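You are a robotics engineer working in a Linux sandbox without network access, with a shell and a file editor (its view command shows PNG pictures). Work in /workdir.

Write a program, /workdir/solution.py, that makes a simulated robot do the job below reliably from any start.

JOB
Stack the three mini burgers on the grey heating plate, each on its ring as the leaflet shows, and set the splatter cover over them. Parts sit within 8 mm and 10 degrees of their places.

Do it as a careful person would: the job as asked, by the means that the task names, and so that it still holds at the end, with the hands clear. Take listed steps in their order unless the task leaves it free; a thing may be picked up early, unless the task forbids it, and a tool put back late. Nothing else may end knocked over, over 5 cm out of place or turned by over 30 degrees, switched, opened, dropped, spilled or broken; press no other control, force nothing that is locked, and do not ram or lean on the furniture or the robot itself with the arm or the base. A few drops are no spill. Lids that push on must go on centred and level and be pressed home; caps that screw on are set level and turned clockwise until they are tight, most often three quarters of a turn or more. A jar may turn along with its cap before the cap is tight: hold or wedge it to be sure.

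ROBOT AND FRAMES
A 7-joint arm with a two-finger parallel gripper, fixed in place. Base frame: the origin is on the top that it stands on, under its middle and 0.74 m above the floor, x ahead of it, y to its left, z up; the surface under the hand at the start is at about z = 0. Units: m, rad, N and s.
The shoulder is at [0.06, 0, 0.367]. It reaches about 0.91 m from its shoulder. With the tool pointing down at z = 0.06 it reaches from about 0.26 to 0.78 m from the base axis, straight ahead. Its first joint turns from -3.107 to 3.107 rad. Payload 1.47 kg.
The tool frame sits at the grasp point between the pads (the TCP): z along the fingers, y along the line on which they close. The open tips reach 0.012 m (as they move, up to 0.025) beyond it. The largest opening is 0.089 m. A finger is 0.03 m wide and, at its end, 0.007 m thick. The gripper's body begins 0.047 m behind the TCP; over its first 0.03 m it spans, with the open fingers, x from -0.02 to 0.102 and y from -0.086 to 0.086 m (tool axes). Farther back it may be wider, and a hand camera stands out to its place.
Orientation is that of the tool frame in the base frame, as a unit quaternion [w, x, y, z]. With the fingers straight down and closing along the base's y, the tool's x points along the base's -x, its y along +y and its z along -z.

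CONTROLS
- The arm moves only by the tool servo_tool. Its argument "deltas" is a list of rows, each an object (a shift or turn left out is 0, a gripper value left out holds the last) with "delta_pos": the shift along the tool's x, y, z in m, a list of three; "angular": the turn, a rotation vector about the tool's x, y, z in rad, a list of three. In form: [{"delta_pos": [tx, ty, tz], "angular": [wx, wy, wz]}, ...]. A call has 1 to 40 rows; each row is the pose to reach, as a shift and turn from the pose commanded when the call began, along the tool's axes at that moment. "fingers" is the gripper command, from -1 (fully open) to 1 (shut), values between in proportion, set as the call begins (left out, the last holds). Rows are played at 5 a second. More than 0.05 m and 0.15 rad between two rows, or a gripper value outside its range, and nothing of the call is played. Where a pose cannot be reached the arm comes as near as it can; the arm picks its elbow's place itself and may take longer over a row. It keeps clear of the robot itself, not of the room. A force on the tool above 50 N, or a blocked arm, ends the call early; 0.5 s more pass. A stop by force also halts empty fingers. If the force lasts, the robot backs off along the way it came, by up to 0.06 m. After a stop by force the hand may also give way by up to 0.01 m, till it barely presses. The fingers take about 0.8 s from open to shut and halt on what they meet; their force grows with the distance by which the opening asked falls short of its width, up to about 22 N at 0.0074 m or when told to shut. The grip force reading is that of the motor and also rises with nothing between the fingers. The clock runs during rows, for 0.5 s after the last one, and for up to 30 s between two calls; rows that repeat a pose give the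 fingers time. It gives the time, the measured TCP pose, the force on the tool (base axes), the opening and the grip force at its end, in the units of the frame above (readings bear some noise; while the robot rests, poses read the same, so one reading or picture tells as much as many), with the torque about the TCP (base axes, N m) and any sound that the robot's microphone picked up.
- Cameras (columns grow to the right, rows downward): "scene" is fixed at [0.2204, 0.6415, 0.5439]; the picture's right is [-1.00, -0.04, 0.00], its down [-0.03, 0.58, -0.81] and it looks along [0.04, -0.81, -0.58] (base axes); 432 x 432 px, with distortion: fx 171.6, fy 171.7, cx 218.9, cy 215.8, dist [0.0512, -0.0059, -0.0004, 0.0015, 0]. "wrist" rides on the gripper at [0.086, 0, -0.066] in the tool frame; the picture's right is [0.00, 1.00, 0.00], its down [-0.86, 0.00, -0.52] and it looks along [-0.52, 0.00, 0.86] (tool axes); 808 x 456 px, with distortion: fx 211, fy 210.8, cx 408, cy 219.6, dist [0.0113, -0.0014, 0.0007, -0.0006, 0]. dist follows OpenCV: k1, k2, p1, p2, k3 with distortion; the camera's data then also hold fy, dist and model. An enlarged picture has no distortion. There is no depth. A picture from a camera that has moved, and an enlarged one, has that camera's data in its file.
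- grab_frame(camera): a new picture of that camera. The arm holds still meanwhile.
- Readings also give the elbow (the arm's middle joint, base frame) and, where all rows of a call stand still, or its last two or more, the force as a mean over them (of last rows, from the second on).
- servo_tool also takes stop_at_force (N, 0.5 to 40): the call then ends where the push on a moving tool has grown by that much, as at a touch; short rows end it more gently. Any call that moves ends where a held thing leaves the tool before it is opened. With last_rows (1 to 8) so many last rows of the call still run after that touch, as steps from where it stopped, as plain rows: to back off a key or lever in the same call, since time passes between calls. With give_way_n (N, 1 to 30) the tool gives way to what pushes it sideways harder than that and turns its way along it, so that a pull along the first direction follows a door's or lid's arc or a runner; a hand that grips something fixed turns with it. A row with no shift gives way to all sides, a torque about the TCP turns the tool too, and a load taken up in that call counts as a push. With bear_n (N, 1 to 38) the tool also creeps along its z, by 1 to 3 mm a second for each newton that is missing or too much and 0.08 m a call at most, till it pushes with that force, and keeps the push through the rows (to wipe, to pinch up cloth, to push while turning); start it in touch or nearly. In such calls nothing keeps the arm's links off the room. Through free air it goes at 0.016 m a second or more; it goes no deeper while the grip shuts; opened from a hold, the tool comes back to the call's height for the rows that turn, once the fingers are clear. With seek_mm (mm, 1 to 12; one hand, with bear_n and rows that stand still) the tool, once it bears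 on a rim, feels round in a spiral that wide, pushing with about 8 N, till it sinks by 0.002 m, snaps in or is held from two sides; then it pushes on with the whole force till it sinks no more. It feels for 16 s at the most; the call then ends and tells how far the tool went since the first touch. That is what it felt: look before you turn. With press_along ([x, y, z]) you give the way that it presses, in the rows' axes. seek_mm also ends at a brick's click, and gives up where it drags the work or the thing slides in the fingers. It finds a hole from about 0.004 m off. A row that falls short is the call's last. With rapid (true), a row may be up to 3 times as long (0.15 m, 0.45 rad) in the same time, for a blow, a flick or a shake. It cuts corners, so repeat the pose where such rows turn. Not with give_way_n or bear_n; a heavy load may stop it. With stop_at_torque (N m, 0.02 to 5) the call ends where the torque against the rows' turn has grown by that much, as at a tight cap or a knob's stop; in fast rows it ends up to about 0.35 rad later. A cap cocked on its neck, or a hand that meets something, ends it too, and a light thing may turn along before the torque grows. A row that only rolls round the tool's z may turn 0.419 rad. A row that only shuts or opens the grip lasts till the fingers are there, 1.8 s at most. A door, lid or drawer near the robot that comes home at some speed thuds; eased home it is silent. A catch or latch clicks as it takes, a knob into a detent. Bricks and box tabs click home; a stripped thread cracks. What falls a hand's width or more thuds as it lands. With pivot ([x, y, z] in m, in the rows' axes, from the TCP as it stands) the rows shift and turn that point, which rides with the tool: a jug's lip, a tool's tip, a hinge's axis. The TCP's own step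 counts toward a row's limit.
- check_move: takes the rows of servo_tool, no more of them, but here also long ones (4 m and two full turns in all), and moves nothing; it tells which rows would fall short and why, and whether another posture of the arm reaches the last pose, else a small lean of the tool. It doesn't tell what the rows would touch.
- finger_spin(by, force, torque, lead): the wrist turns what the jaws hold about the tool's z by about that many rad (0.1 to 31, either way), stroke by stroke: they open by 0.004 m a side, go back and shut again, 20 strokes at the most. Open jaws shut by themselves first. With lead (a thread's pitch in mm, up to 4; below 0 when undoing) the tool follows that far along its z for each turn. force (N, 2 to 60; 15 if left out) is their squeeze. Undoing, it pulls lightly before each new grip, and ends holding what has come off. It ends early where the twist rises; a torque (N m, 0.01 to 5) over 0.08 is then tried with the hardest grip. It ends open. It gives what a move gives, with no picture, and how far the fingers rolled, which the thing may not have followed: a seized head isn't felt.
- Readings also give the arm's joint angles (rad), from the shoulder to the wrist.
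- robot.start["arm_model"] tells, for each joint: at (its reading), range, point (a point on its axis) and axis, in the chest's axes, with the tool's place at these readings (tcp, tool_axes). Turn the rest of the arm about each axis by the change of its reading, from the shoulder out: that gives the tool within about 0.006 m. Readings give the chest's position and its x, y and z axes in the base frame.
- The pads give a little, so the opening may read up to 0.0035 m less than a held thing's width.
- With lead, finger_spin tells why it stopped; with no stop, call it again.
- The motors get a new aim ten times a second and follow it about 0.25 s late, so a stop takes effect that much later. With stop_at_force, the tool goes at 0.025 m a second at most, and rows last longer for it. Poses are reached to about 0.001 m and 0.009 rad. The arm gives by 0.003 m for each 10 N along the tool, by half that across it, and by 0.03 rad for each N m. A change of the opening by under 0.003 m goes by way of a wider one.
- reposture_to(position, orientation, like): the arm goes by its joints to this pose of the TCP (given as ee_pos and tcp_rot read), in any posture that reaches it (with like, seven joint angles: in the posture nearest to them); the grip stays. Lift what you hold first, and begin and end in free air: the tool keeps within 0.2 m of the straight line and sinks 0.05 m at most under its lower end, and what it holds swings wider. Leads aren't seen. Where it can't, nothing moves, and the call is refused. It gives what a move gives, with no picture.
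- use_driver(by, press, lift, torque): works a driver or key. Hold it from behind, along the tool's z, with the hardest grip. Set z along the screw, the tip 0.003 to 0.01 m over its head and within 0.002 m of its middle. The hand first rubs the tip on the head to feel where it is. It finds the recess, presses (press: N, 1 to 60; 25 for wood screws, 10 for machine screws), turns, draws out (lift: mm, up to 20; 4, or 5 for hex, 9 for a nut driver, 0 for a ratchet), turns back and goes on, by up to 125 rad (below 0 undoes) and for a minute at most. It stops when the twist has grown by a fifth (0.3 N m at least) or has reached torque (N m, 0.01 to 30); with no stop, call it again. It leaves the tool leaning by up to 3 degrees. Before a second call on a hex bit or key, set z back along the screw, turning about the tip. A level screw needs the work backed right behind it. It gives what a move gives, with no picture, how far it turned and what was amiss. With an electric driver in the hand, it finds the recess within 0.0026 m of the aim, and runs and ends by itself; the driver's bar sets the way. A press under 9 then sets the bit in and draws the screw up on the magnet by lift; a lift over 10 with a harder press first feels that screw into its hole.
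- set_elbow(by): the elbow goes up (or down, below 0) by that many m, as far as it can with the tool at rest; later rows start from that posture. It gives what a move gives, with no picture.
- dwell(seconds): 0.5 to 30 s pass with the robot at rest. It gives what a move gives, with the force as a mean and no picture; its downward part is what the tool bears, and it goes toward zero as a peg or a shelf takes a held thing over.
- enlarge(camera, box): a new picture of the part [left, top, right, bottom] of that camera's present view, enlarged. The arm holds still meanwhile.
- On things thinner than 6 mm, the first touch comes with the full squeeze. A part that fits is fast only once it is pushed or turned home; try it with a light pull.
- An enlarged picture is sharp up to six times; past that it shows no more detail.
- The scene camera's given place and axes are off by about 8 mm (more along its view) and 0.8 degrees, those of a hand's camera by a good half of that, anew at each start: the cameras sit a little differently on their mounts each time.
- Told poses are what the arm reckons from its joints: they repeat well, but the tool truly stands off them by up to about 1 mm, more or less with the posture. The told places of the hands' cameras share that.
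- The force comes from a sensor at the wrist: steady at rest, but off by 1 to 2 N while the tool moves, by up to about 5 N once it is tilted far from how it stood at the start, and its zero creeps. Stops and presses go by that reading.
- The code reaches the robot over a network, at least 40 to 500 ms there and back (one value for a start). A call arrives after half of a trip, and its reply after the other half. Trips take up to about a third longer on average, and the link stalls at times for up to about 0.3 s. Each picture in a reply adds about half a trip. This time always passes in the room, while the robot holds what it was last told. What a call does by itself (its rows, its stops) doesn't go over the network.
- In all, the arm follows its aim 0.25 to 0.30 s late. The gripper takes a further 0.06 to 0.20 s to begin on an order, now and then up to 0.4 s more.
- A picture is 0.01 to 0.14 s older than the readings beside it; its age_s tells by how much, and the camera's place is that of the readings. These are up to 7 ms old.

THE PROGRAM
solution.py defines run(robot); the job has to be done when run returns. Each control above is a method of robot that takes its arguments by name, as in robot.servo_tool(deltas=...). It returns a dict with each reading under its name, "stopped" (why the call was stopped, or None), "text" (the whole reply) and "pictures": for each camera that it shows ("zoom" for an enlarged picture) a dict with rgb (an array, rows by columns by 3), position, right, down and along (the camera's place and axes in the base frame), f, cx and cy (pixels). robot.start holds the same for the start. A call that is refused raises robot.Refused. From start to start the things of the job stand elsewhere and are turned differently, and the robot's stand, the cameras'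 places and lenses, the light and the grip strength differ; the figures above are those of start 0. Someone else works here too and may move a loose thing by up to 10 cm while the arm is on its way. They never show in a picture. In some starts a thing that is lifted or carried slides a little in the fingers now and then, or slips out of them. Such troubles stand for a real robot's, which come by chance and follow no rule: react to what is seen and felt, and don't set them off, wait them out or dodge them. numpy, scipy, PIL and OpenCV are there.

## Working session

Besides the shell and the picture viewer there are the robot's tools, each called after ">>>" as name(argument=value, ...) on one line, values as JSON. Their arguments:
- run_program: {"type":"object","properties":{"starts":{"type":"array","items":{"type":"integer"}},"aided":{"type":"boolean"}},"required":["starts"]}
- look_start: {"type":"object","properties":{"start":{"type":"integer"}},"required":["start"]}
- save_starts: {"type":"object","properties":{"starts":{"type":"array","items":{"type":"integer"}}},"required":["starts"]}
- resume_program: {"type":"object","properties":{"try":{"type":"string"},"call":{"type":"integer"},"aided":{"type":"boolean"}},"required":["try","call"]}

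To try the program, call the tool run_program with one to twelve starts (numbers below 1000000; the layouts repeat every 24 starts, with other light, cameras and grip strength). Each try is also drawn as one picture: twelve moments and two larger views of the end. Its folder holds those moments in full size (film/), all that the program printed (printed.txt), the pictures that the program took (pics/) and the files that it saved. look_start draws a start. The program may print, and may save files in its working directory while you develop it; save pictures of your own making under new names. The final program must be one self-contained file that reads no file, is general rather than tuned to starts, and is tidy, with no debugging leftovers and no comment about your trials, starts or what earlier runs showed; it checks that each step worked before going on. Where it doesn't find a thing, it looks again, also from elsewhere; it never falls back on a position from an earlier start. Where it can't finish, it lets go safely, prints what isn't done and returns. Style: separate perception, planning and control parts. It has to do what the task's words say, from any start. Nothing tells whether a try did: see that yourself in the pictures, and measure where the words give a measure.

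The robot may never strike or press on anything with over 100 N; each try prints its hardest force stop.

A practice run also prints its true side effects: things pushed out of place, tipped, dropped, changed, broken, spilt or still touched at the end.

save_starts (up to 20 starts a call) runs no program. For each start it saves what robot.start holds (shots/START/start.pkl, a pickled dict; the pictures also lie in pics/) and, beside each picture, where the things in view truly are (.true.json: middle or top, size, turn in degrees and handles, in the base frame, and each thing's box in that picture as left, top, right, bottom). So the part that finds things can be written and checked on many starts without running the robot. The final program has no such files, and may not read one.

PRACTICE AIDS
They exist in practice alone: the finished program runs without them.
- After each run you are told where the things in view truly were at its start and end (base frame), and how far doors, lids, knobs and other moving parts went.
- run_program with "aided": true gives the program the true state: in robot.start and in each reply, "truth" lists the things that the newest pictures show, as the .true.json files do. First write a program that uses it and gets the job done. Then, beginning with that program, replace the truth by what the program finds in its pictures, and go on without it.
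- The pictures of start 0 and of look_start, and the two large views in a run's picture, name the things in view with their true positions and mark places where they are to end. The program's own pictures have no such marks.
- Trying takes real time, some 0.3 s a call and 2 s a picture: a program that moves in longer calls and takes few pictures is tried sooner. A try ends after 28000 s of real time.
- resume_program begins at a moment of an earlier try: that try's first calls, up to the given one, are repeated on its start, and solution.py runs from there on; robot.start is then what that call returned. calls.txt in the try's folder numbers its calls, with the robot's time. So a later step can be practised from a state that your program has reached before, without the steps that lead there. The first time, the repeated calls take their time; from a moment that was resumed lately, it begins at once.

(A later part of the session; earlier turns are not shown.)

```bash
cd /workdir && cat src/d_fit.py src/e_search.py
```

```text
# =============================================================================
# Perception: fitting outlines
# =============================================================================

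STRIDE = 0.5        # pixels between the samples on a search line
FINGER_SHADOW = 0.007
TONE_STEPS = (0.04, 0.06, 0.15)


@dataclass
class Edges:
    """Points on a model, and where a view shows them along their search lines."""
    view: View
    points: np.ndarray
    pixels: np.ndarray
    normals: np.ndarray
    noise: np.ndarray
    sought: int

    def errors(self, pose):
        seen = self.view.project(transform(pose, self.points))[0]
        return ((seen - self.pixels) * self.normals).sum(1) / self.noise


@dataclass
class Fit:
    pose: np.ndarray
    support: float      # the share of the outline in sight that lies on a fitting edge
    sight: float        # the share of the outline that is in sight
    cost: float


def silhouette(view, kind, pose, count):
    """Evenly spread points on the outline that a view has of a thing, and their outward normals."""
    pixels, depth = view.project(transform(pose, kind.outline))
    ahead = np.flatnonzero(depth > 0.02)
    if len(ahead) < 4:
        return np.empty((0, 3)), np.empty((0, 2))
    loop = ahead[cv2.convexHull(pixels[ahead].astype(np.float32), returnPoints=False).ravel()]
    corners = kind.outline[np.r_[loop, loop[0]]]
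    sides = np.diff(pixels[np.r_[loop, loop[0]]], axis=0)
    ends = np.r_[0, np.cumsum(np.linalg.norm(np.diff(corners, axis=0), axis=1))]
    along = (np.arange(count) + 0.5) / count * ends[-1]
    points = np.stack([np.interp(along, ends, axis) for axis in corners.T], -1)
    sides = sides[np.searchsorted(ends, along) - 1]
    return points, sides[:, ::-1] * (1, -1) / np.linalg.norm(sides, axis=1)[:, None]


def line_colours(view, pixels, normals, offsets):
    """The colours along the search lines, each the mean of three lines side by side."""
    lines = pixels[:, None] + offsets[:, None] * normals[:, None]
    across = (normals[:, ::-1] * (1, -1))[:, None]
    return sum(view.colours_at(lines + step * across) for step in (-1, 0, 1)) / 3


def common_shift(scores, offsets, normals, reach):
    """How far each line's edge lies out under the one shift of the picture that scores best."""
    steps = np.linspace(-reach, reach, 21)
    shifts = lattice(steps, steps, [0])[:, :2]
    outs = shifts[np.linalg.norm(shifts, axis=1) <= reach] @ normals.T
    columns = np.rint((outs - offsets[0]) / STRIDE).astype(int)
    return outs[scores[np.arange(len(normals)), columns].sum(1).argmax()]


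def in_sight(view, kind, points, screens):
    """Which points on a thing's outline a view shows well."""
    if not len(points):
        return np.zeros(0, bool)
    x, y, z = np.abs(transform(inverse(view.tool), points)).T
    gripped = max(y.max(), z.max()) < kind.width / 2 + 0.02 and view.opening < kind.width + 0.004
    clear = view.shows(view.project(points)[0][None], not gripped, screens)[0]
    if gripped:     # The fingers darken what lies next to them.
        clear &= (y < view.opening / 2 - FINGER_SHADOW) | (x > 0.023)
    return clear


def find_edges(view, kind, pose, reach, count, screens):
    """Searches across a thing's expected outline for where its colours end."""
    points, normals = silhouette(view, kind, pose, count)
    clear = in_sight(view, kind, transform(pose, points), screens)
    points, normals = points[clear], normals[clear]
    pixels, depth = view.project(transform(pose, points))
    if len(points) < 6:
        return Edges(view, points[:0], pixels[:0], normals[:0], depth[:0], 0)
    scale = view.focus[0] / np.median(depth)
    reach, band = max(2.0, reach * scale), int(max(2.5, 0.003 * scale) / STRIDE)
    half = int(reach / STRIDE) + band + 3
    offsets = np.arange(-half, half + 1) * STRIDE
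    colours = line_colours(view, pixels, normals, offsets)
    tones = view.tones_of(colours)
    shares, aside = cv2.blur(colour_shares(tones), (band, 1)), band // 2 + 2
    inside, outside = (np.roll(share_of(shares, kind.colour), way, 1) for way in (aside, -aside))
    possible = inside + 0.75 * np.roll(share_of(shares, *kind.akin), aside, 1)
    contrast = np.linalg.norm((np.roll(tones, 2, 1) - np.roll(tones, -2, 1)) / TONE_STEPS, axis=2)
    scores = np.clip(inside - outside + possible * contrast / (contrast + 2), 0, None)
    scores[:, np.abs(offsets) > reach] = 0
    expected = common_shift(scores, offsets, normals, reach)
    best = (scores / (1 + ((offsets - expected[:, None]) / (0.6 * reach)) ** 2)).argmax(1)
    found = offsets[best]
    change = np.linalg.norm(np.gradient(colours, axis=1), axis=2)
    for _ in range(3):
        weights = (change * np.exp(-((offsets - found[:, None]) / 2.0) ** 2)) ** 2 + 1e-9
        found = weights @ offsets / weights.sum(1)
    good = scores[np.arange(len(best)), best] > 0.4
    noise = 0.3 + 0.0003 * view.focus[0] / depth
    return Edges(view, points[good], (pixels + found[:, None] * normals)[good], normals[good],
                 noise[good], len(points))


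def soften(errors):
    """Residuals that give far outliers little say, and a row of like edges less than its count."""
    return 0.5 * np.arcsinh(errors)


def fit_outline(views, kind, guess, spread, reach=0.008, screens=()):
    """The pose near a guess at which a thing's outline fits the views best.

    spread tells how far the guess may be off, along its own axes and about its pivot.
    """
    count = 64 if kind.extent < 0.05 else 160
    spread, step = np.array(spread) * (1, 1, 1, 1, 1, not kind.round), np.zeros(6)
    pivot = make_pose((0, 0, kind.pivot))

    def pose_at(step):
        return guess @ pivot @ make_pose(*np.split(step * spread, 2)) @ inverse(pivot)

    def errors(step):
        pose = pose_at(step)
        return np.concatenate([each.errors(pose) for each in edges])

    for narrowing in (1, 0.6, 0.3):
        pose, narrowed = pose_at(step), max(0.002, reach * narrowing)
        edges = [find_edges(view, kind, pose, narrowed, count, screens) for view in views]
        step = least_squares(lambda step: np.r_[soften(errors(step)), step], step,
                             method="lm", xtol=1e-3, ftol=1e-3).x
    left = errors(step)
    sought = max(1, sum(each.sought for each in edges))
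    misfit = np.minimum(left ** 2, 6).sum() + 6 * (sought - len(left))
    return Fit(pose_at(step), float((np.abs(left) < 2).sum() / sought), sought / count / len(views),
               float(misfit / sought * 20 + step @ step))


def find_rings(view, plate, reach):
    """Searches across the plate's rings for their pale lines."""
    unit = np.tile(circle(1.0), (len(RING_PLACES), 1))
    points = unit * RING_RADIUS + np.repeat(RING_PLACES, len(unit) // 3)[:, None] * (1, 0, 0)
    points[:, 2] = PLATE_FLOOR
    pixels = view.project(transform(plate, points))[0]
    outward = view.project(transform(plate, points + reach * unit))[0] - pixels
    tangents = view.project(transform(plate, points + 1e-4 * np.cross(unit, (0, 0, 1))))[0] - pixels
    normals = tangents[:, ::-1] * (1, -1) / (np.linalg.norm(tangents, axis=1)[:, None] + 1e-9)
    offsets = np.linspace(-1, 1, 41)
    colours = view.colours_at(pixels[:, None] + offsets[:, None] * outward[:, None])
    light = colours.mean(2)
    ground, peak = np.maximum(light[:, 0], light[:, -1]), light.max(1)
    weights = np.clip(light - (ground + peak)[:, None] / 2, 1e-9, None)
    found = pixels + (weights @ offsets / weights.sum(1))[:, None] * outward
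    on_plate = share_of(view.shares_of(colours[:, [0, -1]]), PLATE.colour).min(1) > 0.3
    clear = view.shows(pixels[None])[0]
    good = clear & on_plate & (peak > 1.25 * ground)
    return Edges(view, points[good], found[good], normals[good], np.full(good.sum(), 0.25),
                 int(clear.sum()))


def fit_plate(views, guess, calibrate):
    """The plate's pose from its rings and outline; with calibrate, also the camera's true mount."""
    camera = views[0].camera
    spread = np.array([0.02, 0.02, 0.1] + ([0.005] * 3 + [0.008] * 3 if calibrate else []))
    step = np.zeros(len(spread))

    def apply(step):
        x, y, yaw, *mount = step * spread
        if calibrate:
            camera.mount = make_pose(mount[:3], mount[3:])
        return guess @ level_pose(x, y, 0, yaw)

    def residuals(step):
        pose = apply(step)
        return np.concatenate([soften(each.errors(pose)) for each in rings]
                              + [0.4 * soften(each.errors(pose)) for each in outlines] + [step])

    for reach in (0.02, 0.012, 0.008, 0.005, 0.004, 0.003):
        pose = apply(step)
        rings = [find_rings(view, pose, reach) for view in views if reach < 0.01]
        outlines = [find_edges(view, PLATE, pose, reach, 160, ()) for view in views]
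        step = least_squares(residuals, step, method="lm", xtol=1e-4, ftol=1e-4).x
    pose = apply(step)
    left = np.concatenate([each.errors(pose) for each in outlines])
    sought = max(1, sum(each.sought for each in outlines))
    return Fit(pose, float((np.abs(left) < 3).sum() / sought), sought / 160 / len(views), 0.0)


def read_dots(views, plate):
    """The plate's pose with x running from the ring with one dot to the ring with three."""
    def lightness(end, side):
        dots = lattice(end * RING_PLACES[-1] + np.array([-DOT_PITCH, DOT_PITCH]),
                       [side * DOT_SIDE], [PLATE.height])
        values = []
        for view in views:
            pixels = view.project(transform(plate, dots))[0][None]
            tones = view.tones_of(view.colours_at(pixels))[view.shows(pixels)]
            values += list(share_of(colour_shares(tones), "white") * (tones[:, 2] > -0.4))
        return np.mean(values) if values else 0.0

    ahead, behind = (max(lightness(end, side) for side in (-1, 1)) for end in (1, -1))
    if abs(ahead - behind) < 0.25:
        raise Trouble("the plate's dots cannot be read")
    return plate if ahead > behind else turned(plate, np.pi)


# =============================================================================
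# Perception: finding things
# =============================================================================

CELL = 0.004
CELLS = np.stack(np.meshgrid(np.arange(-0.3, 1.0, CELL), np.arange(-0.96, 0.96, CELL), [0.0],
                             indexing="ij"), -1)[:, :, 0]
FLAT = (0.01, 0.01, 0.0003, 0.002, 0.002, 0.1)      # the spread of a thing that stands level


class Chart:
    """The shades on a level plane, as the views show them together."""

    def __init__(self, views, z, screens=()):
        points = CELLS + (0, 0, z)
        total = np.zeros(points.shape[:2] + (len(COLOURS),), np.float32)
        weight = np.full(points.shape[:2], 1e-3, np.float32)
        for view in views:
            pixels = view.project(points)[0]
            shown = view.shows(pixels, screens=screens)
            rays = view.pose[:3, 3] - points[shown]
            trust = (rays[:, 2] / np.linalg.norm(rays, axis=1)) ** 4 / (rays ** 2).sum(1)
            total[shown] += view.shares_of(view.colours_at(pixels)[shown]) * trust[:, None]
            weight[shown] += trust
        self.shares = total / weight[..., None]

    def share(self, *colours):
        return share_of(self.shares, *colours)

    def table(self):
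        """The cells on the table: those within the hull of its green."""
        green = cv2.erode((self.share("table") > 0.5).astype(np.uint8), np.ones((7, 7)))
        cells = np.zeros_like(green)
        if green.any():
            cv2.fillConvexPoly(cells, cv2.convexHull(cv2.findNonZero(green)), 1)
        return cells > 0


def stencil(size, yaw=0.0):
    """The (x, y) of a square of cells about a middle, in axes turned by yaw."""
    steps = np.arange(-int(size / CELL), int(size / CELL) + 1) * CELL
    grid = lattice(steps, steps, [0]).reshape(len(steps), len(steps), 3)
    return transform(level_pose(0, 0, 0, -yaw), grid)[..., :2]


def response(shares, inner, outer):
    """For each cell, by how much the shares under the inner stencil exceed the outer one's."""
    kernel = inner / inner.sum() - outer / outer.sum()
    return cv2.filter2D(shares.astype(np.float32), -1, kernel.astype(np.float32),
                        borderType=cv2.BORDER_CONSTANT)


def best_match(shares, allowed, yaws, pattern):
    """The pose and the score of the best match of a pattern, which makes stencils for a yaw."""
    best = (-1.0, None)
    for yaw in yaws:
        scores = np.where(allowed, response(shares, *pattern(yaw)), -1)
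        cell = np.unravel_index(scores.argmax(), scores.shape)
        if scores[cell] > best[0]:
            best = (scores[cell], level_pose(*CELLS[cell], yaw))
    return best[::-1]


def find_slab(chart, kind, allowed):
    """The rough pose of a flat rectangular thing, or None."""
    def pattern(yaw):
        distance = plan_distance(stencil(0.21, yaw), *kind.boxes[0][3:5])
        return distance < 0, (distance > 0.004) & (distance < 0.024)

    pose, score = best_match(chart.share(kind.colour) * allowed, allowed,
                             np.radians(np.arange(0, 180, 3)), pattern)
    return pose if score > 0.3 else None


def find_leaflet(chart, allowed):
    """The rough pose of the leaflet, from the straight foot at which the table's green ends."""
    def pattern(yaw):
        x, y = np.moveaxis(stencil(0.26, yaw), -1, 0)
        paper = (np.abs(x) < LEAFLET.width / 2) & (y > 0) & (y < 0.05)
        return paper, ~paper & (np.abs(x) < LEAFLET.width / 2 + 0.04) & (y > -0.025) & (y < 0.05)

    paper = chart.share("white", "crumb", "grey") * allowed
    pose, score = best_match(paper, allowed, np.radians(np.arange(-180, 1, 3)), pattern)
    return pose if score > 0.2 else None


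def find_cover(views, allowed, screens):
    """The rough pose of the clear cover: its red knob, then the turn of the veil about it."""
    distance = np.linalg.norm(stencil(0.04), axis=-1)
    spot = distance < 0.012, (distance > 0.026) & (distance < 0.036)
    red = Chart(views, KNOB_FOOT + 0.015, screens).share(KNOB.colour)
    knob, score = best_match(red, allowed, [0], lambda _: spot)
    if score < 0.3:
        return None
    knob = fit_outline(views, KNOB, shifted(knob, (0, 0, KNOB_FOOT)), FLAT, screens=screens).pose

    def pattern(yaw):
        distance = plan_distance(stencil(0.18, yaw), *COVER.boxes[0][3:5])
        return distance < 0, (distance > 0.004) & (distance < 0.03)

    at_knob = np.abs(CELLS - knob[:3, 3])[..., :2].max(-1) <= CELL / 2
    veil = Chart(views, KNOB_FOOT / 2, screens).share(COVER.colour)
    match, _ = best_match(veil, at_knob, np.radians(np.arange(0, 180, 2)), pattern)
    return level_pose(*knob[:2, 3], 0, yaw_of(match))


def find_parts(chart, allowed):
    """Where the chart shows parts, best first, as (score, kind, rough pose)."""
    distance = np.linalg.norm(stencil(0.05), axis=-1)
    around = (distance > 0.036) & (distance < 0.046)
    peaks = []
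    for kind in PARTS:
        inner = (distance < 0.024) & (distance > (0.014 if kind is ONION else -1))
        scores = np.where(allowed, response(chart.share(kind.colour), inner, around), 0)
        tops = (scores > 0.2) & (scores == cv2.dilate(scores, np.ones((9, 9))))
        peaks += [(float(scores[tuple(cell)]), kind, level_pose(*CELLS[tuple(cell)]))
                  for cell in np.argwhere(tops)]
    found = []
    for peak in sorted(peaks, key=lambda peak: -peak[0]):
        if all(ground_distance(peak[2], other[2]) > 0.035 for other in found):
            found.append(peak)
    return found
```

```bash
cd /workdir && cat src/f_scene.py
```

```text
# =============================================================================
# Perception: the scene
# =============================================================================

ROUGH = (0.01, 0.01, 0.006, 0.12, 0.12, 0.3)        # spreads of a part's pose, as for FLAT
LEANING = (0.004, 0.004, 0.0007, 0.035, 0.035, 0.1)
ROCKING = (0.01, 0.01, 0.004, 0.3, 0.3, 0.0)
ANYWHERE = (0.01, 0.01, 0.02, 0.3, 0.3, 0.3)
IN_HAND = (0.003, 0.0007, 0.0015, 0.03, 0.08, 0.03)
AT_KNOB = (0.001, 0.001, 0.0005, 0.002, 0.002, 0.1)  # spreads of the cover's pose
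HANGING = (0.002, 0.002, 0.003, 0.03, 0.015, 0.1)
FOUND = 0.45                                        # the least support of a fit that counts
MOST_OFFSET = 0.006                                 # of a part in a burger, from its ring's middle
WALL_GAPS = (0.12, 0.01, 0.12)                      # beyond the table's one end, back and other end


class Scene:
    """What is known of the things on the table."""

    def __init__(self):
        self.stand = Thing(STAND, np.eye(4))
        self.plate = self.cover = self.leaflet = self.table = None
        self.walls = np.empty((0, 3))
        self.boards, self.loose = [], []
        self.stacks = [[] for _ in RECIPES]

    def things(self, but=None):
        known = [self.stand, self.plate, self.cover, self.leaflet, *self.boards, *self.loose,
                 *(part for stack in self.stacks for part in stack)]
        return [thing for thing in known if thing is not None and thing is not but]

    def screens(self):
        """The corners of the tall things that hide others."""
        return [transform(thing.pose, thing.kind.outline)
                for thing in (self.stand, self.leaflet) if thing is not None]

    def clearance(self, points, but=None, radii=0.0):
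        """How near these points, or balls round them, come to the table, a wall or a thing."""
        walls = self.walls[:, :2] @ points[:, :2].T + self.walls[:, 2:]
        least = np.min(np.vstack([points[:, 2], walls]) - radii)
        for thing in self.things(but):
            near = np.linalg.norm(points[:, :2] - thing.pose[:2, 3], axis=1) - radii
            if near.min() < thing.kind.extent + min(least, 0.03):
                least = min(least, np.min(thing.distance(points) - radii))
        return float(least)

    def ground(self, points, but=None):
        """The height of whatever lies under these points."""
        return np.max([thing.heights(points) for thing in self.things(but)
                       if thing not in (self.stand, self.leaflet)], axis=0)

    def next_place(self, ring):
        """The pose for the next part on a ring."""
        height = PLATE_FLOOR + sum(part.kind.height for part in self.stacks[ring])
        return self.plate.pose @ make_pose((RING_PLACES[ring], 0, height))

    def knows(self, part):
        """Whether a part that was sighted is one of those already known."""
        stacked = [each for stack in self.stacks for each in stack
                   if each.kind is part.kind and each.pose[2, 3] > part.pose[2, 3] - 0.008]
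        return any(ground_distance(part.pose, other.pose) < 0.03 for other in self.loose + stacked)

    def lies_on_plate(self, part):
        foot = transform(part.pose, circle(part.kind.width / 2 + 0.004))
        return bool(self.plate.heights(foot).any())

    def move_plate(self, pose):
        """Takes note of a new pose of the plate, with the burgers on it."""
        change = pose @ inverse(self.plate.pose)
        for thing in [self.plate] + [part for stack in self.stacks for part in stack]:
            thing.pose = change @ thing.pose


def open_table(scene, chart):
    """The cells of the table that are not under the robot's stand."""
    return chart.table() & (scene.stand.distance(CELLS) > 0)


def walls_round(table):
    """The walls that may stand behind the table and near its ends, as (a, b, c) of ax + by + c."""
    corners = cv2.boxPoints(cv2.minAreaRect(CELLS[table][:, :2].astype(np.float32)))
    inward = unit(corners.mean(0) - (corners + np.roll(corners, 1, axis=0)) / 2)
    edges = np.c_[inward, -(inward * corners).sum(1)]
    walls = np.roll(edges, -edges[:, 2].argmin(), axis=0)[1:]
    walls[:, 2] += WALL_GAPS
    return walls


def sight_plate(scene, views):
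    """The plate's rough pose."""
    chart = Chart(views, PLATE_FLOOR, scene.screens())
    pose = find_slab(chart, PLATE, open_table(scene, chart))
    if pose is None:
        raise Trouble("the heating plate is not in sight")
    return pose


def read_furniture(scene, views):
    """Finds the table, the boards, the leaflet and the cover."""
    scene.leaflet = None
    chart = Chart(views, 0.006, scene.screens())
    scene.table, scene.boards = open_table(scene, chart), []
    for kind in (BUN_BOARD, FILLING_BOARD):
        pose = find_slab(chart, kind, scene.table)
        if pose is None:
            raise Trouble(f"the {kind.name} is not in sight")
        if kind is FILLING_BOARD:
            pose = turn_to_rail(chart, pose, scene)
        pose = fit_outline(views, kind, pose, FLAT, 0.012, scene.screens()).pose
        scene.boards.append(Thing(kind, level_pose(*pose[:2, 3], 0, yaw_of(pose))))
    bare = scene.table & np.all([thing.distance(CELLS) > 0.01
                                 for thing in [scene.plate] + scene.boards], axis=0)
    pose = find_leaflet(Chart(views, 0.0, scene.screens()), bare)
    if pose is None:
        raise Trouble("the leaflet is not in sight")
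    pose = fit_outline(views, PAGE, pose, FLAT, 0.012, scene.screens()).pose
    scene.leaflet, scene.walls = Thing(LEAFLET, pose), walls_round(scene.table)


def turn_to_rail(chart, pose, scene):
    """The filling board's pose, turned by quarters till its rail lies under the cheddar."""
    cheese = CELLS[(chart.share(CHEDDAR.colour) > 0.5) & scene.table]

    def on_rail(pose):
        local = transform(inverse(pose), cheese)[:, :2] - (0, RAIL_PLACE)
        return (plan_distance(local, 0.26, CHEDDAR.width) < 0).sum()

    return max((turned(pose, quarter * np.pi / 2) for quarter in range(4)), key=on_rail)


def read_cover(scene, views):
    pose = find_cover(views, scene.table, scene.screens())
    if pose is None:
        raise Trouble("the splatter cover is not in sight")
    scene.cover = Thing(COVER, pose)


def sight_parts(scene, views, z=0.018):
    """The parts that these views show, but for those in the burgers, best first."""
    parts = []
    for score, kind, pose in find_parts(Chart(views, z, scene.screens()), scene.table):
        stacked = any(stack[-1].kind is kind and ground_distance(stack[-1].pose, pose) < 0.045
                      for stack in scene.stacks if stack)
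        if score > 0.3 and not stacked:
            parts.append(Thing(kind, shifted(pose, (0, 0, z - kind.height * 0.7))))
    return parts


def read_parts(scene, views):
    """Lists the loose parts. Tells whether all that the burgers still need are among them."""
    def lacking():
        return needed - Counter(TOP if part.kind is UPTURNED else part.kind for part in scene.loose)

    needed = Counter(kind for recipe, stack in zip(RECIPES, scene.stacks)
                     for kind in recipe[len(stack):])
    scene.loose = []
    # Gloss may hide a part's colour in most views, so each view is searched by itself as well.
    searches = [(views, z) for z in (0.018, 0.045, 0.075)] + [([view], 0.012) for view in views]
    for searched, z in searches:
        for part in sight_parts(scene, searched, z) if lacking() else ():
            # A base that lies upside down looks like a top that does.
            sought = part.kind in lacking() or part.kind is TOP and BASE in lacking()
            if sought and not scene.knows(part) \
                    and refit(scene, part, best_views(scene, views, part)) \
                    and not scene.knows(part):
                scene.loose.append(part)
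    return not lacking()


def follow_parts(scene, view):
    """Takes note of loose parts that a view shows at a new place."""
    for seen in sight_parts(scene, [view]):
        alike = sorted((part for part in scene.loose if part.kind.colour == seen.kind.colour),
                       key=lambda part: ground_distance(part.pose, seen.pose))
        if not alike or ground_distance(seen.pose, view.tool) > 0.25 \
                or ground_distance(alike[0].pose, seen.pose) < 0.008:
            continue
        if not refit(scene, seen, [view], but=alike[0], least=0.65):
            continue
        for part in alike:
            distance = ground_distance(part.pose, seen.pose)
            if distance < 0.02 or distance < 0.2 and is_gone(scene, part, view):
                part.kind, part.pose = seen.kind, seen.pose
                break


def is_gone(scene, part, view):
    """Whether a view shows a part's place without the part's colours."""
    points = transform(part.pose, circle(0.019, part.kind.height * 0.8))
    pixels = view.project(points)[0][None]
    shown = view.shows(pixels, screens=scene.screens())
    shares = view.shares_of(view.colours_at(pixels))
    return shown.mean() > 0.3 and share_of(shares, part.kind.colour)[shown].mean() < 0.3


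def has_moved(scene, goal, view, load):
    """Whether a view past a load shows that the burger or the plate under a goal has moved."""
    if not scene.plate.heights(goal[None, :3, 3])[0]:
        return False
    below, place, limit, screens = scene.plate, scene.plate.pose, 0.012, scene.screens()
    if load.thing.kind is not COVER:
        screens.append(transform(view.tool @ load.pose, body_points(load.thing.kind)))
        for stack in filter(None, scene.stacks):
            if ground_distance(stack[-1].pose, goal) < 0.02:
                below, place, limit = stack[-1], goal, MOST_OFFSET
    fit = fit_outline([view], below.kind, below.pose, FLAT, 0.008, screens)
    shift, turn = ground_distance(fit.pose, place), difference(fit.pose, below.pose)[1]
    return fit.sight > 0.3 and (fit.support < 0.3 or shift > limit or turn > 0.15)


def best_views(scene, views, thing, count=3):
    """The views that show a thing whole and from nearest above."""
    def quality(view):
        rim = view.project(transform(thing.pose, circle(0.03, 0.01)))[0]
        ray = view.pose[:3, 3] - thing.pose[:3, 3]
        return view.shows(rim[None], screens=scene.screens()).mean() ** 4 * ray[2] / (ray @ ray)

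    return sorted(views, key=quality, reverse=True)[:count]


def rest_poses(scene, part, pose, but):
    """The ways in which a part near this pose can rest on what lies under it."""
    radius = part.kind.width / 2
    foot = np.vstack([circle(radius), circle(radius * 0.7, 0, 32), circle(radius * 0.3, 0, 12)])
    steps = np.linspace(-0.5, 0.5, 41)
    slopes = lattice(steps, steps, [0])
    shifts = np.vstack([np.zeros(3), circle(0.003, count=6), circle(0.006, count=8)])
    middle = transform(pose, (0, 0, part.kind.height / 2))
    rests = []
    for heights in scene.ground(middle + shifts[:, None] + foot, but):
        levels = (heights - slopes @ foot.T).max(1)
        best = (levels + 0.002 * np.linalg.norm(slopes, axis=1)).argmin()
        if all(abs(levels[best] - z) > 0.002 or np.linalg.norm(slopes[best] - slope) > 0.08
               for z, slope in rests):
            rests.append((levels[best], slopes[best]))
    poses = []
    for z, slope in rests:
        tilt = make_pose(turn=np.cross(slope, (0, 0, 1)))
        foot_middle = middle - tilt[:3, 2] * part.kind.height / 2
        poses.append(shifted(turned(tilt, yaw_of(pose)), (*foot_middle[:2], z)))
    return poses


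def shows_underside(views, pose):
    """Whether a bun shows a plain yellowish face instead of its seeded, reddish glaze."""
    points = transform(pose, lathe(*[(radius, 0.02) for radius in (0.004, 0.008, 0.012)]))
    hues = []
    for view in views:
        pixels = view.project(points)[0][None]
        if unit(view.pose[:3, 3] - points[0])[2] > 0.6:
            hues += list(view.tones_of(view.colours_at(pixels))[view.shows(pixels)][:, 0])
    return len(hues) > 40 and 0.27 < np.median(hues) < 0.395 \
        and np.ptp(np.percentile(hues, (25, 75))) < 0.05


def refit(scene, part, views, but=None, least=FOUND):
    """Corrects a part's pose by up to about a centimetre. Tells whether the part is there."""
    def fit(guess, spread, reach):
        return fit_outline(views, kind, guess, spread, reach, scene.screens())

    kind = part.kind
    turns = np.radians((0, 30, 60) if kind.square else (0,))
    rough = min((fit(turned(part.pose, turn), ROUGH, 0.012) for turn in turns),
                key=lambda each: each.cost)
    if kind in (TOP, UPTURNED):
        kind = UPTURNED if shows_underside(views, rough.pose) else TOP
    if kind is UPTURNED:
        middle = transform(rough.pose, [(0, 0, kind.pivot)])
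        level = level_pose(*middle[0, :2], scene.ground(middle, but or part)[0])
        fits = [fit(guess, ROCKING, 0.012) for guess in (level, rough.pose)]
    else:
        fits = [fit(pose, LEANING if tilt_of(pose) > 0.01 else FLAT, 0.005)
                for pose in rest_poses(scene, part, rough.pose, but or part)]
    best = min(fits, key=lambda each: each.cost)
    if len(views) > 1 and best.support < 0.7:
        free = fit(rough.pose, ANYWHERE, 0.008)
        if free.support > max(0.7, best.support + 0.2):
            best = free
    if best.support < least or best.sight < 0.2:
        return False
    part.kind, part.pose = kind, best.pose
    return True


def fit_turned(views, kind, guess, spread, screens=()):
    """The best fit of a thing that may be turned some degrees from a guess."""
    return min((fit_outline(views, kind, turned(guess, turn), spread, 0.008, screens)
                for turn in ((0,) if kind.round else (0, -0.07, 0.07))), key=lambda fit: fit.cost)


def locate_held(view, kind, in_hand):
    """The pose of a held thing in the tool frame, corrected if the view shows it well."""
    # The spreads are meant along the tool's axes, so a part's frame is turned to match them.
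    if kind is not COVER:
        turn = yaw_of(inverse(in_hand))
        in_hand = turned(in_hand, turn - wrap(turn, np.pi / 2) * kind.square)
    fit = fit_turned([view], kind, view.tool @ in_hand, HANGING if kind is COVER else IN_HAND)
    return inverse(view.tool) @ fit.pose if fit.support > FOUND else in_hand


def locate_cover(scene, views, guess):
    """The standing cover's pose, or None. Its knob tells its place, its outline its turn."""
    knob = fit_outline(views, KNOB, guess @ TO_KNOB, FLAT, 0.008, scene.screens())
    if knob.support < FOUND:
        return None
    fit = fit_turned(views, COVER, knob.pose @ inverse(TO_KNOB), AT_KNOB, scene.screens())
    return fit.pose if fit.support > 0.3 else None
```

```bash
cd /workdir && cat src/g_plan.py src/h_control.py
```

```text
# =============================================================================
# Planning
# =============================================================================

SHOULDER = np.array([0.06, 0.0])
# The grips that are tried, as steps of turn (in degrees), leans, and how far the fingers may stay
# short of the thing's middle: coarsely, then finely, then at the edge of what can be reached.
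GRIP_GRIDS = ((15, np.arange(-4, 6) * 0.15, 0.0), (6, np.arange(-9, 13) * 0.075, 0.0),
              (10, np.arange(-6, 10) * 0.1, 0.009))
STEEP_LEANS = (-0.95, -0.87, -0.79, -0.71)      # for a bun that is to be turned over
LEVEL_LEAN = 1.5
TIP_GAP = 0.0025        # between the fingertips and the underside of the part they hold
LEAST_ROOM = 0.001      # between the hand and anything else, beyond that thing's berth
SPARE_OPENING = 0.016
LOOK_HEIGHT = 0.10
ABOVE = 0.04
HOVER = 0.05
COVER_HOVER = 0.09
ROUTE_HEIGHTS = (0.0, 0.13, 0.17, 0.22, 0.28, 0.34)


def hand_down(position, yaw, lean=0.0):
    """The pose of a hand that points down with its camera toward yaw; lean raises the camera."""
    return level_pose(*position, yaw) @ make_pose(turn=(0, -lean, 0)) @ np.diag([1, -1, -1, 1.0])


def hand_out(bearing, radius, z, lean=0.0, twist=0.0):
    """A hand at this bearing and distance from the shoulder; untwisted, its camera is outside."""
    x, y = SHOULDER + radius * np.array([np.cos(bearing), np.sin(bearing)])
    return turned(hand_down((x, y, z), bearing, lean), -twist)


def bearing_of(pose):
    return float(np.arctan2(pose[1, 3] - SHOULDER[1], pose[0, 3] - SHOULDER[0]))


def twist_of(tool):
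    """How far the wrist is turned from having the camera outside."""
    return wrap(yaw_of(tool) - bearing_of(tool))


def raised(pose, height):
    return shifted(pose, (0, 0, height))


def backed(tool, way):
    """A tool pose drawn back along the fingers."""
    return tool @ make_pose((0, 0, -way))


@lru_cache(maxsize=None)
def hand_points(opening):
    """Points on the fingers and on the gripper's body, in the tool frame."""
    z, inner, outer = np.array(finger_sections(opening))[::-1].T
    xs = np.linspace(-FINGER_WIDTH / 2, FINGER_WIDTH / 2, 5)
    levels = [*(z[-1] - np.array([0, 0.005, 0.012, 0.024, 0.036, 0.048])), PALM, z[0]]
    fingers = [lattice(xs, np.outer((-1, 1), (np.interp(level, z, inner),
                                              np.interp(level, z, outer))).ravel(), [level])
               for level in levels]
    body = [rectangle(most - least, width, level, 0.016) + ((least + most) / 2, 0, 0)
            for level, least, most, width in HAND_SLICES]
    palm = lattice((-0.005, 0.018), np.linspace(-0.04, 0.04, 5), [HAND_SLICES[0][0]])
    return np.vstack(fingers + body + [palm])


def body_points(kind):
    """Points on a carried thing, in its own frame."""
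    _, _, _, length, width, height, _ = kind.boxes[0]
    return np.vstack([circle(width / 2, z, 16) if kind.round else rectangle(length, width, z, 0.015)
                      for z in (0, height)])


def turns(axis, angles):
    """The rotations about the y (1) or z (2) axis by these angles."""
    return Rotation.from_rotvec(np.outer(angles, np.eye(3)[axis])).as_matrix()


def roll_and_bend(rotations):
    """The angles of rotations that are a turn about z and then one about y."""
    return (np.arctan2(-rotations[:, 0, 1], rotations[:, 1, 1]),
            np.arctan2(-rotations[:, 2, 0], rotations[:, 2, 2]))


class Kinematics:
    """The arm's chain of joints. Standing straight, they turn about z and y by turns."""

    def __init__(self, start):
        model, chest = start["arm_model"], np.array(start["chest position"])
        self.home, self.limits = np.array(model["at"]), np.array(model["range"])
        self.points, self.axes = np.array(model["point"]) + chest, unit(np.array(model["axis"]))
        self.tool = make_pose(model["tcp"] + chest, turn_of(np.array(model["tool_axes"]).T))
        self.straight, points = self.chain(np.zeros(7))
        self.shoulder = points[1]
        self.upper_arm, self.forearm, self.hand = np.diff(
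            [points[1], points[3], points[5], self.straight[:3, 3]], axis=0)

    def chain(self, joints):
        """The tool's pose, and a point on each joint's axis."""
        pose, points = np.eye(4), []
        for point, axis, angle in zip(self.points, self.axes, joints - self.home):
            points.append(pose[:3, :3] @ point + pose[:3, 3])
            turn = make_pose(turn=axis * angle)
            turn[:3, 3] = point - turn[:3, :3] @ point
            pose = pose @ turn
        return pose @ self.tool, np.array(points)

    def postures(self, tool):
        """The elbow-up joint angles that reach a pose, one row for each roll of the last joint."""
        q7 = wrap(np.arange(120) * np.pi / 60 - twist_of(tool))
        hand = tool[:3, :3] @ self.straight[:3, :3].T @ turns(2, -q7)
        span = tool[:3, 3] - hand @ self.hand - self.shoulder
        along, hinge = unit(span), hand[:, :, 1]
        (upper, fore), (upper_angle, fore_angle) = zip(*[
            (np.hypot(x, z), np.arctan2(x, z)) for x, _, z in (self.upper_arm, self.forearm)])
        with np.errstate(invalid="ignore"):
            q4 = np.arccos(((span ** 2).sum(1) - upper ** 2 - fore ** 2) / (2 * upper * fore))
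            q4 = np.where(np.isnan(q4), -9.0, q4 + upper_angle - fore_angle)
            x, _, z = (self.upper_arm + turns(1, q4) @ self.forearm).T
            span_angle = np.arctan2(x, z)
            # The elbow swings round the span till the forearm is square to the wrist's hinge.
            square = np.cross(along, hinge)
            slant = np.tan(q4 - span_angle) * np.linalg.norm(square, axis=1)
            cosine = -(along * hinge).sum(1) / slant
            sine = np.sqrt(1 - cosine ** 2) * np.where(square[:, 2] < 0, 1, -1)
        down = cosine[:, None] * np.cross(unit(square), along) + sine[:, None] * unit(square)
        valid = np.isfinite(sine) & (q4 > 0) & (down[:, 2] < 0)
        frames = np.stack([down, np.cross(along, down), along], -1)[valid]
        hand, q4, q7 = hand[valid], q4[valid], q7[valid]
        if not valid.any():
            return np.empty((0, 7))
        arm = frames @ turns(1, -span_angle[valid])
        q3 = wrap(np.arctan2(arm[:, 2, 1], -arm[:, 2, 0]), np.pi)
        q1, q2 = roll_and_bend(arm @ turns(2, -q3))
        q5, q6 = roll_and_bend((arm @ turns(1, q4)).transpose(0, 2, 1) @ hand)
        joints = np.c_[q1, q2, q3, q4, q5, q6, q7]
        least, most = self.limits.T
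        return joints[np.all((joints > least + 0.08) & (joints < most - 0.08), axis=1)]

    def solve(self, tool, like=None, loyalty=0.15):
        """The easiest joint angles that reach a pose, not far from those given, or None."""
        postures = self.postures(tool)
        cost = strain_of(postures)
        if like is not None:
            cost += loyalty * np.abs(postures - like).sum(1)
        return postures[cost.argmin()] if len(postures) else None

    def choices(self, tool, like):
        """The easy postures for a pose that differ in the roll of the wrist, the easiest first."""
        postures, chosen = self.postures(tool), []
        cost = strain_of(postures) + 0.03 * np.abs(postures - like).sum(1)
        for index in cost.argsort():
            differs = all(abs(postures[index, 4] - other[4]) > 2 for other in chosen)
            if differs and cost[index] < cost.min() + 1:
                chosen.append(postures[index])
        return chosen


def strain_of(joints):
    """Dislike of an elbow swung aside, a rolled wrist, and a folded or stretched arm."""
    _, q2, q3, q4, q5, _, _ = np.abs(joints).T
    return (q3 * (0.2 + 2 * q2) + 0.1 * q5 + 3 * np.maximum(0, q5 - 2.65)
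            + 5 * np.maximum(0, q4 - 2.97) + 2 * np.maximum(0, 0.9 - q4))


def is_like(joints, other):
    """Whether the arm gets from one posture to the other without a swing of its elbow or wrist."""
    first, second = (np.array([q2 * np.cos(q3), q2 * np.sin(q3), q4, q5, q6, q7 / 1.5])
                     for _, q2, q3, q4, q5, q6, q7 in (joints, other))
    return np.abs(first - second).max() < 0.8


@dataclass
class Load:
    """A thing in the hand, and its pose in the tool frame."""
    thing: Thing
    pose: np.ndarray


class Planner:
    """Chooses grips, ways to set down, viewpoints and routes that keep clear of the scene."""

    def __init__(self, kinematics, scene):
        self.kinematics, self.scene = kinematics, scene
        self.shunned = []

    def shun(self, tool, dislike=1.0):
        """Takes note of a tool pose at which something has gone wrong."""
        self.shunned.append((tool, dislike))

    def room(self, tool, opening, load=None, but=None):
        """The clearance of the hand, with its load, at a pose."""
        points = hand_points(round(opening, 3))
        if load is not None:
            points = np.vstack([points, transform(load.pose, body_points(load.thing.kind))])
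        return self.scene.clearance(transform(tool, points), load.thing if load else but)

    def arm_room(self, joints):
        """The clearance of the forearm and the wrist."""
        points = self.kinematics.chain(joints)[1]
        balls = np.vstack([np.linspace(*points[3:5], 5), np.linspace(*points[5:7], 3)])
        return self.scene.clearance(balls, radii=0.06)

    def strain(self, *tools):
        """How awkward it is to pass through these poses in one posture; endless if it cannot be."""
        worst, last = 0.0, None
        for tool in tools:
            joints = self.kinematics.solve(tool, last)
            if joints is None or self.arm_room(joints) < 0 \
                    or last is not None and not is_like(joints, last):
                return np.inf
            failures = sum(dislike for other, dislike in self.shunned
                           if np.less(difference(tool, other), (0.02, 0.2)).all())
            worst, last = max(worst, strain_of(joints) + failures), joints
        return worst

    def cheapest(self, options, thing, place, lift, leave, later=lambda key: 0.0):
        """The best of some (cost, tool pose, key) options for holding a thing at a place.

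        The fingers must be able to open and shut there. The hand, full or empty, must be able
        to come and go as leave tells. A pose may be lifted a little to clear what lies under the
        fingertips. later tells by an option's key what it will cost afterwards.
        Returns the cost and the pose.
        """
        shut, wide = thing.kind.width, thing.kind.width + SPARE_OPENING
        least = min(LEAST_ROOM, thing.kind.height / 8)
        best = (np.inf, None)
        for cost, lowest, key in sorted(options, key=lambda option: option[0]):
            if cost >= best[0]:
                break
            cost += later(key)
            height = 0.0
            while height <= lift and cost < best[0]:
                tool = shifted(lowest, place[:3, 2] * height)
                lack = least - min(self.room(tool, opening, but=thing) for opening in (shut, wide))
                if lack < 0:
                    break
                height += max(lack + 0.0001, 0.0007)
            else:
                continue
            load = Load(thing, inverse(tool) @ place)
            room = min(self.room(leave(tool, way), wide, load if way > 0.02 else None, thing)
                       for way in (0.005, 0.015, 0.03, HOVER, 0.07, 0.09))
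            cost += 100 * height + 100 * max(0, 0.006 - room)
            if room > least and cost < best[0]:
                cost += self.strain(leave(tool, HOVER), tool)
                if cost < best[0]:
                    best = (cost, tool)
        return best

    def grip(self, thing, goal=None, near=None):
        """The tool pose for gripping a thing so that it can be set down on a goal, or None."""
        kind = thing.kind
        gap, lift = TIP_GAP, min(0.004, kind.height - TIP_GAP - 0.004)
        if kind is COVER:
            gap += KNOB_FOOT
        elif kind is CHEDDAR:
            gap, lift = -TIP_GAP, TIP_GAP + 0.002
        elif kind is UPTURNED:
            gap, lift = 0.008, 0.008

        @lru_cache(maxsize=None)
        def later(key):
            if goal is None:
                return 0.0
            return self.set_down(Load(thing, inverse(grip_pose(kind, gap, *key))), goal)[0]

        for step, leans, short in GRIP_GRIDS:
            options = []
            yaws = np.radians(np.arange(0, 360, 90 if kind.square else step))
            for yaw, lean in itertools.product(yaws, leans):
                tool = thing.pose @ grip_pose(kind, gap, yaw, lean, short)
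                cost = abs(lean) * (1.2 if lean > 0 else 1.6) + posture_cost(tool, near)
                if kind is COVER:
                    cost += abs(np.cos(yaw))
                options.append((cost, tool, (yaw if kind is COVER else 0.0, lean, short)))
            tool = self.cheapest(options, thing, thing.pose, lift, backed, later)[1]
            if tool is not None:
                return tool
        return None

    def steep_grip(self, bun):
        """A grip on the rim of an upturned bun, with the camera as low as it goes, or None."""
        pad = make_pose((0, 0, 0.009 - tip_reach(bun.kind.width)))
        options = []
        for yaw, lean in itertools.product(np.radians(np.arange(0, 360, 15)), STEEP_LEANS):
            tool = bun.pose @ hand_down((0, 0, bun.kind.pivot), yaw, lean) @ pad
            options.append((2 + 2 * lean + posture_cost(tool, None), tool, None))
        return self.cheapest(options, bun, bun.pose, 0.003, backed)[1]

    def tipping_pose(self, bun):
        """A pose just over bare table with the hand level and the camera up, or None."""
        for place in self.parking_places(bun):
            tools = [hand_down(place[:3, 3] + (0, 0, 0.05), yaw, LEVEL_LEAN)
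                     for yaw in np.radians(np.arange(0, 360, 15))]
            options = [(posture_cost(tool, None), tool, None) for tool in tools]
            tool = self.cheapest(options, bun, place, 0.012, raised)[1]
            if tool is not None:
                return tool
        return None

    def set_down(self, load, goal, near=None):
        """The cost and the tool pose for setting a load on a goal, turned as its shape allows."""
        thing = load.thing
        step = 180 if thing.kind is COVER else 90 if thing.kind.square else 15
        tools = [turned(goal, yaw) @ inverse(load.pose)
                 for yaw in np.radians(np.arange(0, 360, step))]
        options = [(posture_cost(tool, near), tool, None) for tool in tools]
        return self.cheapest(options, thing, goal, 0.006, raised)

    def viewpoint(self, tool, opening):
        """A pose above a grip, and aside if it can be, that shows the thing at another angle."""
        aside = [tool[:3, 1] * 0.06, tool[:3, 1] * -0.06, tool[:3, 0] * -0.05, np.zeros(3)]
        poses = [shifted(backed(tool, height), shift * (1, 1, 0))
                 for height in (LOOK_HEIGHT, LOOK_HEIGHT + 0.05, HOVER) for shift in aside]
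        for pose in poses:
            if self.room(pose, opening) > 0.02 and self.strain(pose) < 0.5:
                return pose
        return backed(tool, HOVER)

    def parking_places(self, thing):
        """The nearest places on bare table where a thing is out of the way and easy to grip."""
        cells = CELLS[::4, ::4][cv2.erode(self.scene.table.astype(np.uint8), np.ones((31, 31)),
                                          borderValue=0)[::4, ::4] > 0]
        radius = np.linalg.norm(cells[:, :2] - SHOULDER, axis=1)
        cells = cells[(radius > 0.25) & (radius < 0.62) & (cells[:, 0] > 0)]
        _, _, _, length, width, height, _ = thing.kind.boxes[0]
        turn = level_pose(0, 0, 0, yaw_of(thing.pose))
        spine = transform(turn, lattice(np.linspace(-0.5, 0.5, 5) * (length - width), [0], [0.002]))
        room = np.min([other.distance(cells[:, None] + spine).min(1) - width / 2
                       - 0.05 * (max(height, other.kind.height) > 0.05)
                       for other in self.scene.things(but=thing)], axis=0)
        cost = np.linalg.norm(cells - thing.pose[:3, 3], axis=1) + 20 * np.maximum(0, 0.032 - room)
        return [shifted(turn, cells[index]) for index in cost.argsort()[:40:8] if room[index] > 0]

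    def line_is_clear(self, start, goal, opening, load):
        """Whether a straight way is no tighter than its ends, or wide enough anyway."""
        count = int(np.linalg.norm(goal[:3, 3] - start[:3, 3]) / 0.015) + 3
        rooms = [self.room(between(start, goal, part), opening, load)
                 for part in np.linspace(0, 1, count)]
        return min(rooms) > min(0.015, rooms[0], rooms[-1]) - 0.002

    def way_out(self, tool, opening, load):
        """A pose a little nearer to the open air that the hand can slide to."""
        outward = tool[:2, 3] - SHOULDER
        aside = unit(outward) * np.clip(0.4 - np.linalg.norm(outward), -0.06, 0.06)
        up = np.clip(0.35 - tool[2, 3], 0, 0.06)
        least = min(0.02, self.room(tool, opening, load))
        for pose in (shifted(tool, shift) for shift in ((*aside, up), (0, 0, up), (*aside, 0))):
            if self.room(pose, opening, load) >= least \
                    and self.line_is_clear(tool, pose, opening, load):
                return pose
        return tool

    def least_room(self, start, goal, opening, load):
        """The clearance that a sweep has to keep: a safe one, or nearly that at its ends."""
        return min(0.02, self.room(start, opening, load), self.room(goal, opening, load)) - 0.003

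    def sweep_is_clear(self, start, goal, opening, load, least):
        for joints in np.linspace(start, goal, int(np.abs(goal - start).max() / 0.07) + 3):
            if self.room(self.kinematics.chain(joints)[0], opening, load) < least \
                    or self.arm_room(joints) < min(0.0, self.arm_room(start) - 0.002):
                return False
        return True

    def route(self, joints, goal, opening, load):
        """The lowest clear route to a pose as a list of joint angles, or None."""
        solve, start = self.kinematics.solve, self.kinematics.chain(joints)[0]
        least = self.least_room(start, goal, opening, load)
        bearing = (bearing_of(start) + bearing_of(goal)) / 2
        twist = (twist_of(start) + twist_of(goal)) / 2
        ends = self.kinematics.choices(goal, joints)
        for end, z, upright in itertools.product(ends, ROUTE_HEIGHTS, (True, False)):
            first, last = (None if z < pose[2, 3] + 0.01 else
                           solve(raised(pose, z - pose[2, 3]) if upright
                                 else backed(pose, (pose[2, 3] - z) / pose[2, 2]), like, 1.0)
                           for pose, like in ((start, joints), (goal, end)))
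            halfway = (joints + end) / 2
            for radius in (None, 0.4, 0.3) if z else (None,):
                middle = radius and solve(hand_out(bearing, radius, z, 0, twist), halfway)
                route = [via for via in (first, middle, last, end) if via is not None]
                if all(self.sweep_is_clear(a, b, opening, load, least)
                       for a, b in zip([joints] + route, route)):
                    return route
        return None


def grip_pose(kind, gap, yaw, lean, short):
    """The tool's pose in a thing's frame for a grip with the lowest point of the tips at gap."""
    # A leaning finger meets the thing near the lower corner of its tip.
    along = min(FINGER_WIDTH / 2, 0.003 / max(1e-6, abs(np.sin(lean))))
    contact = (np.sign(lean) * (along - FINGER_WIDTH / 2), 0, tip_reach(kind.width))
    spot = (-np.sign(lean) * short, 0, gap + along * abs(np.sin(lean)))
    return level_pose(0, 0, 0, yaw) @ hand_down(spot, 0.0, lean) @ make_pose(np.negative(contact))


def posture_cost(tool, near):
    """Dislike of a twisted or sideways tipped hand, and of leaving a pose already taken."""
    cost = 0.06 * twist_of(tool) ** 2 + 1.5 * abs(tool[2, 1])
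    if near is not None:
        cost += 0.8 * np.linalg.norm(turn_of(inverse(near) @ tool))
    return cost


# =============================================================================
# Control
# =============================================================================

TOUCH_FORCE = 3.5
EASING = 0.0018         # the way back that takes the push of a touch off
HOLDING_FORCE = 0.45    # empty fingers read less, even the softest part more


class Arm:
    """The robot's controls in terms of poses, with its latest readings."""

    def __init__(self, robot):
        self.robot, self.reading = robot, robot.start
        self.camera = Camera()

    @property
    def tool(self):
        w, x, y, z = self.reading["tcp_rot"]
        return make_pose(self.reading["ee_pos"], Rotation.from_quat([x, y, z, w]).as_rotvec())

    @property
    def joints(self):
        return np.array(self.reading["joint angles"])

    @property
    def opening(self):
        return self.reading["width"]

    def call(self, control, **arguments):
        try:
            reply = getattr(self.robot, control)(**arguments)
        except self.robot.Refused as refusal:
            raise Refusal(f"{control} was refused: {refusal}") from None
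        if "ee_pos" in reply:
            self.reading = reply
            blocked = self.stopped_by("blocked") and not self.stopped_by("near the robot's body")
            if blocked or self.stopped_by("passed its limit"):
                raise Bump("the arm has run into something")
        return reply

    def look(self):
        picture = self.call("grab_frame", camera="wrist")["pictures"]["wrist"]
        return View(self.camera, picture, self.tool, self.opening)

    def is_at(self, pose, tolerance=0.003):
        shift, turn = difference(self.tool, pose)
        return shift < tolerance and turn < 10 * tolerance

    def follow(self, goal, parts, **extras):
        """Moves the tool along a straight line, in rows that end at these parts of the way."""
        change = inverse(self.tool) @ goal
        rows = [{"delta_pos": (change[:3, 3] * part).tolist(),
                 "angular": (turn_of(change) * part).tolist()} for part in parts]
        self.call("servo_tool", deltas=rows, **extras)

    def slide(self, goal):
        """Moves the tool straight through free air. Tells whether it got there."""
        shift, turn = difference(self.tool, goal)
        count = int(min(39, max(shift / 0.025, turn / 0.1))) + 1
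        self.follow(goal, np.arange(1, count + 1) / count)
        return self.is_at(goal)

    def feel_to(self, goal):
        """Moves straight and slowly till a touch, and eases off. Tells how far it stayed short."""
        start = self.tool
        way = max(difference(start, goal)[0], 0.001)
        left = np.r_[np.arange(0.0, 0.004, 0.001), 0.004, 0.006, np.arange(0.009, 0.12, 0.004)]
        self.follow(goal, 1 - left[left < way][::-1] / way, stop_at_force=TOUCH_FORCE)
        short = difference(self.tool, goal)[0]
        if not self.reading["stopped"] and short < 0.002:
            return 0.0
        if not self.load_stirred():
            self.slide(shifted(self.tool, (start - goal)[:3, 3] / way * EASING))
        return short

    def swing(self, tool, joints):
        """Moves by the joints to a pose. Tells whether the arm took the order."""
        x, y, z, w = Rotation.from_matrix(tool[:3, :3]).as_quat().tolist()
        try:
            self.call("reposture_to", position=tool[:3, 3].tolist(), orientation=[w, x, y, z],
                      like=joints.tolist())
        except Refusal:
            return False
        return True

    def set_fingers(self, opening):
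        command = np.clip(1 - 2 * opening / WIDEST_OPENING, -1, 1)
        self.call("servo_tool", deltas=[{}], fingers=float(command))

    def squeeze(self, opening):
        """Shuts the fingers on a thing and waits till they have come to rest."""
        self.set_fingers(opening)
        for _ in range(5):
            before = self.opening
            self.call("dwell", seconds=0.5)
            if abs(self.opening - before) < 0.0007 and self.opening < opening + 0.014:
                return

    def holds(self):
        """Whether the fingers press on something. A weak reading is taken again, as it is noisy."""
        for _ in range(5):
            if self.reading["grip_force"] > HOLDING_FORCE:
                return True
            self.call("dwell", seconds=0.5)
        return False

    def stopped_by(self, words):
        return words in (self.reading["stopped"] or "")

    def load_stirred(self):
        """Whether the last move ended early because a held thing seemed to leave the fingers."""
        return self.stopped_by("left the tool")
```

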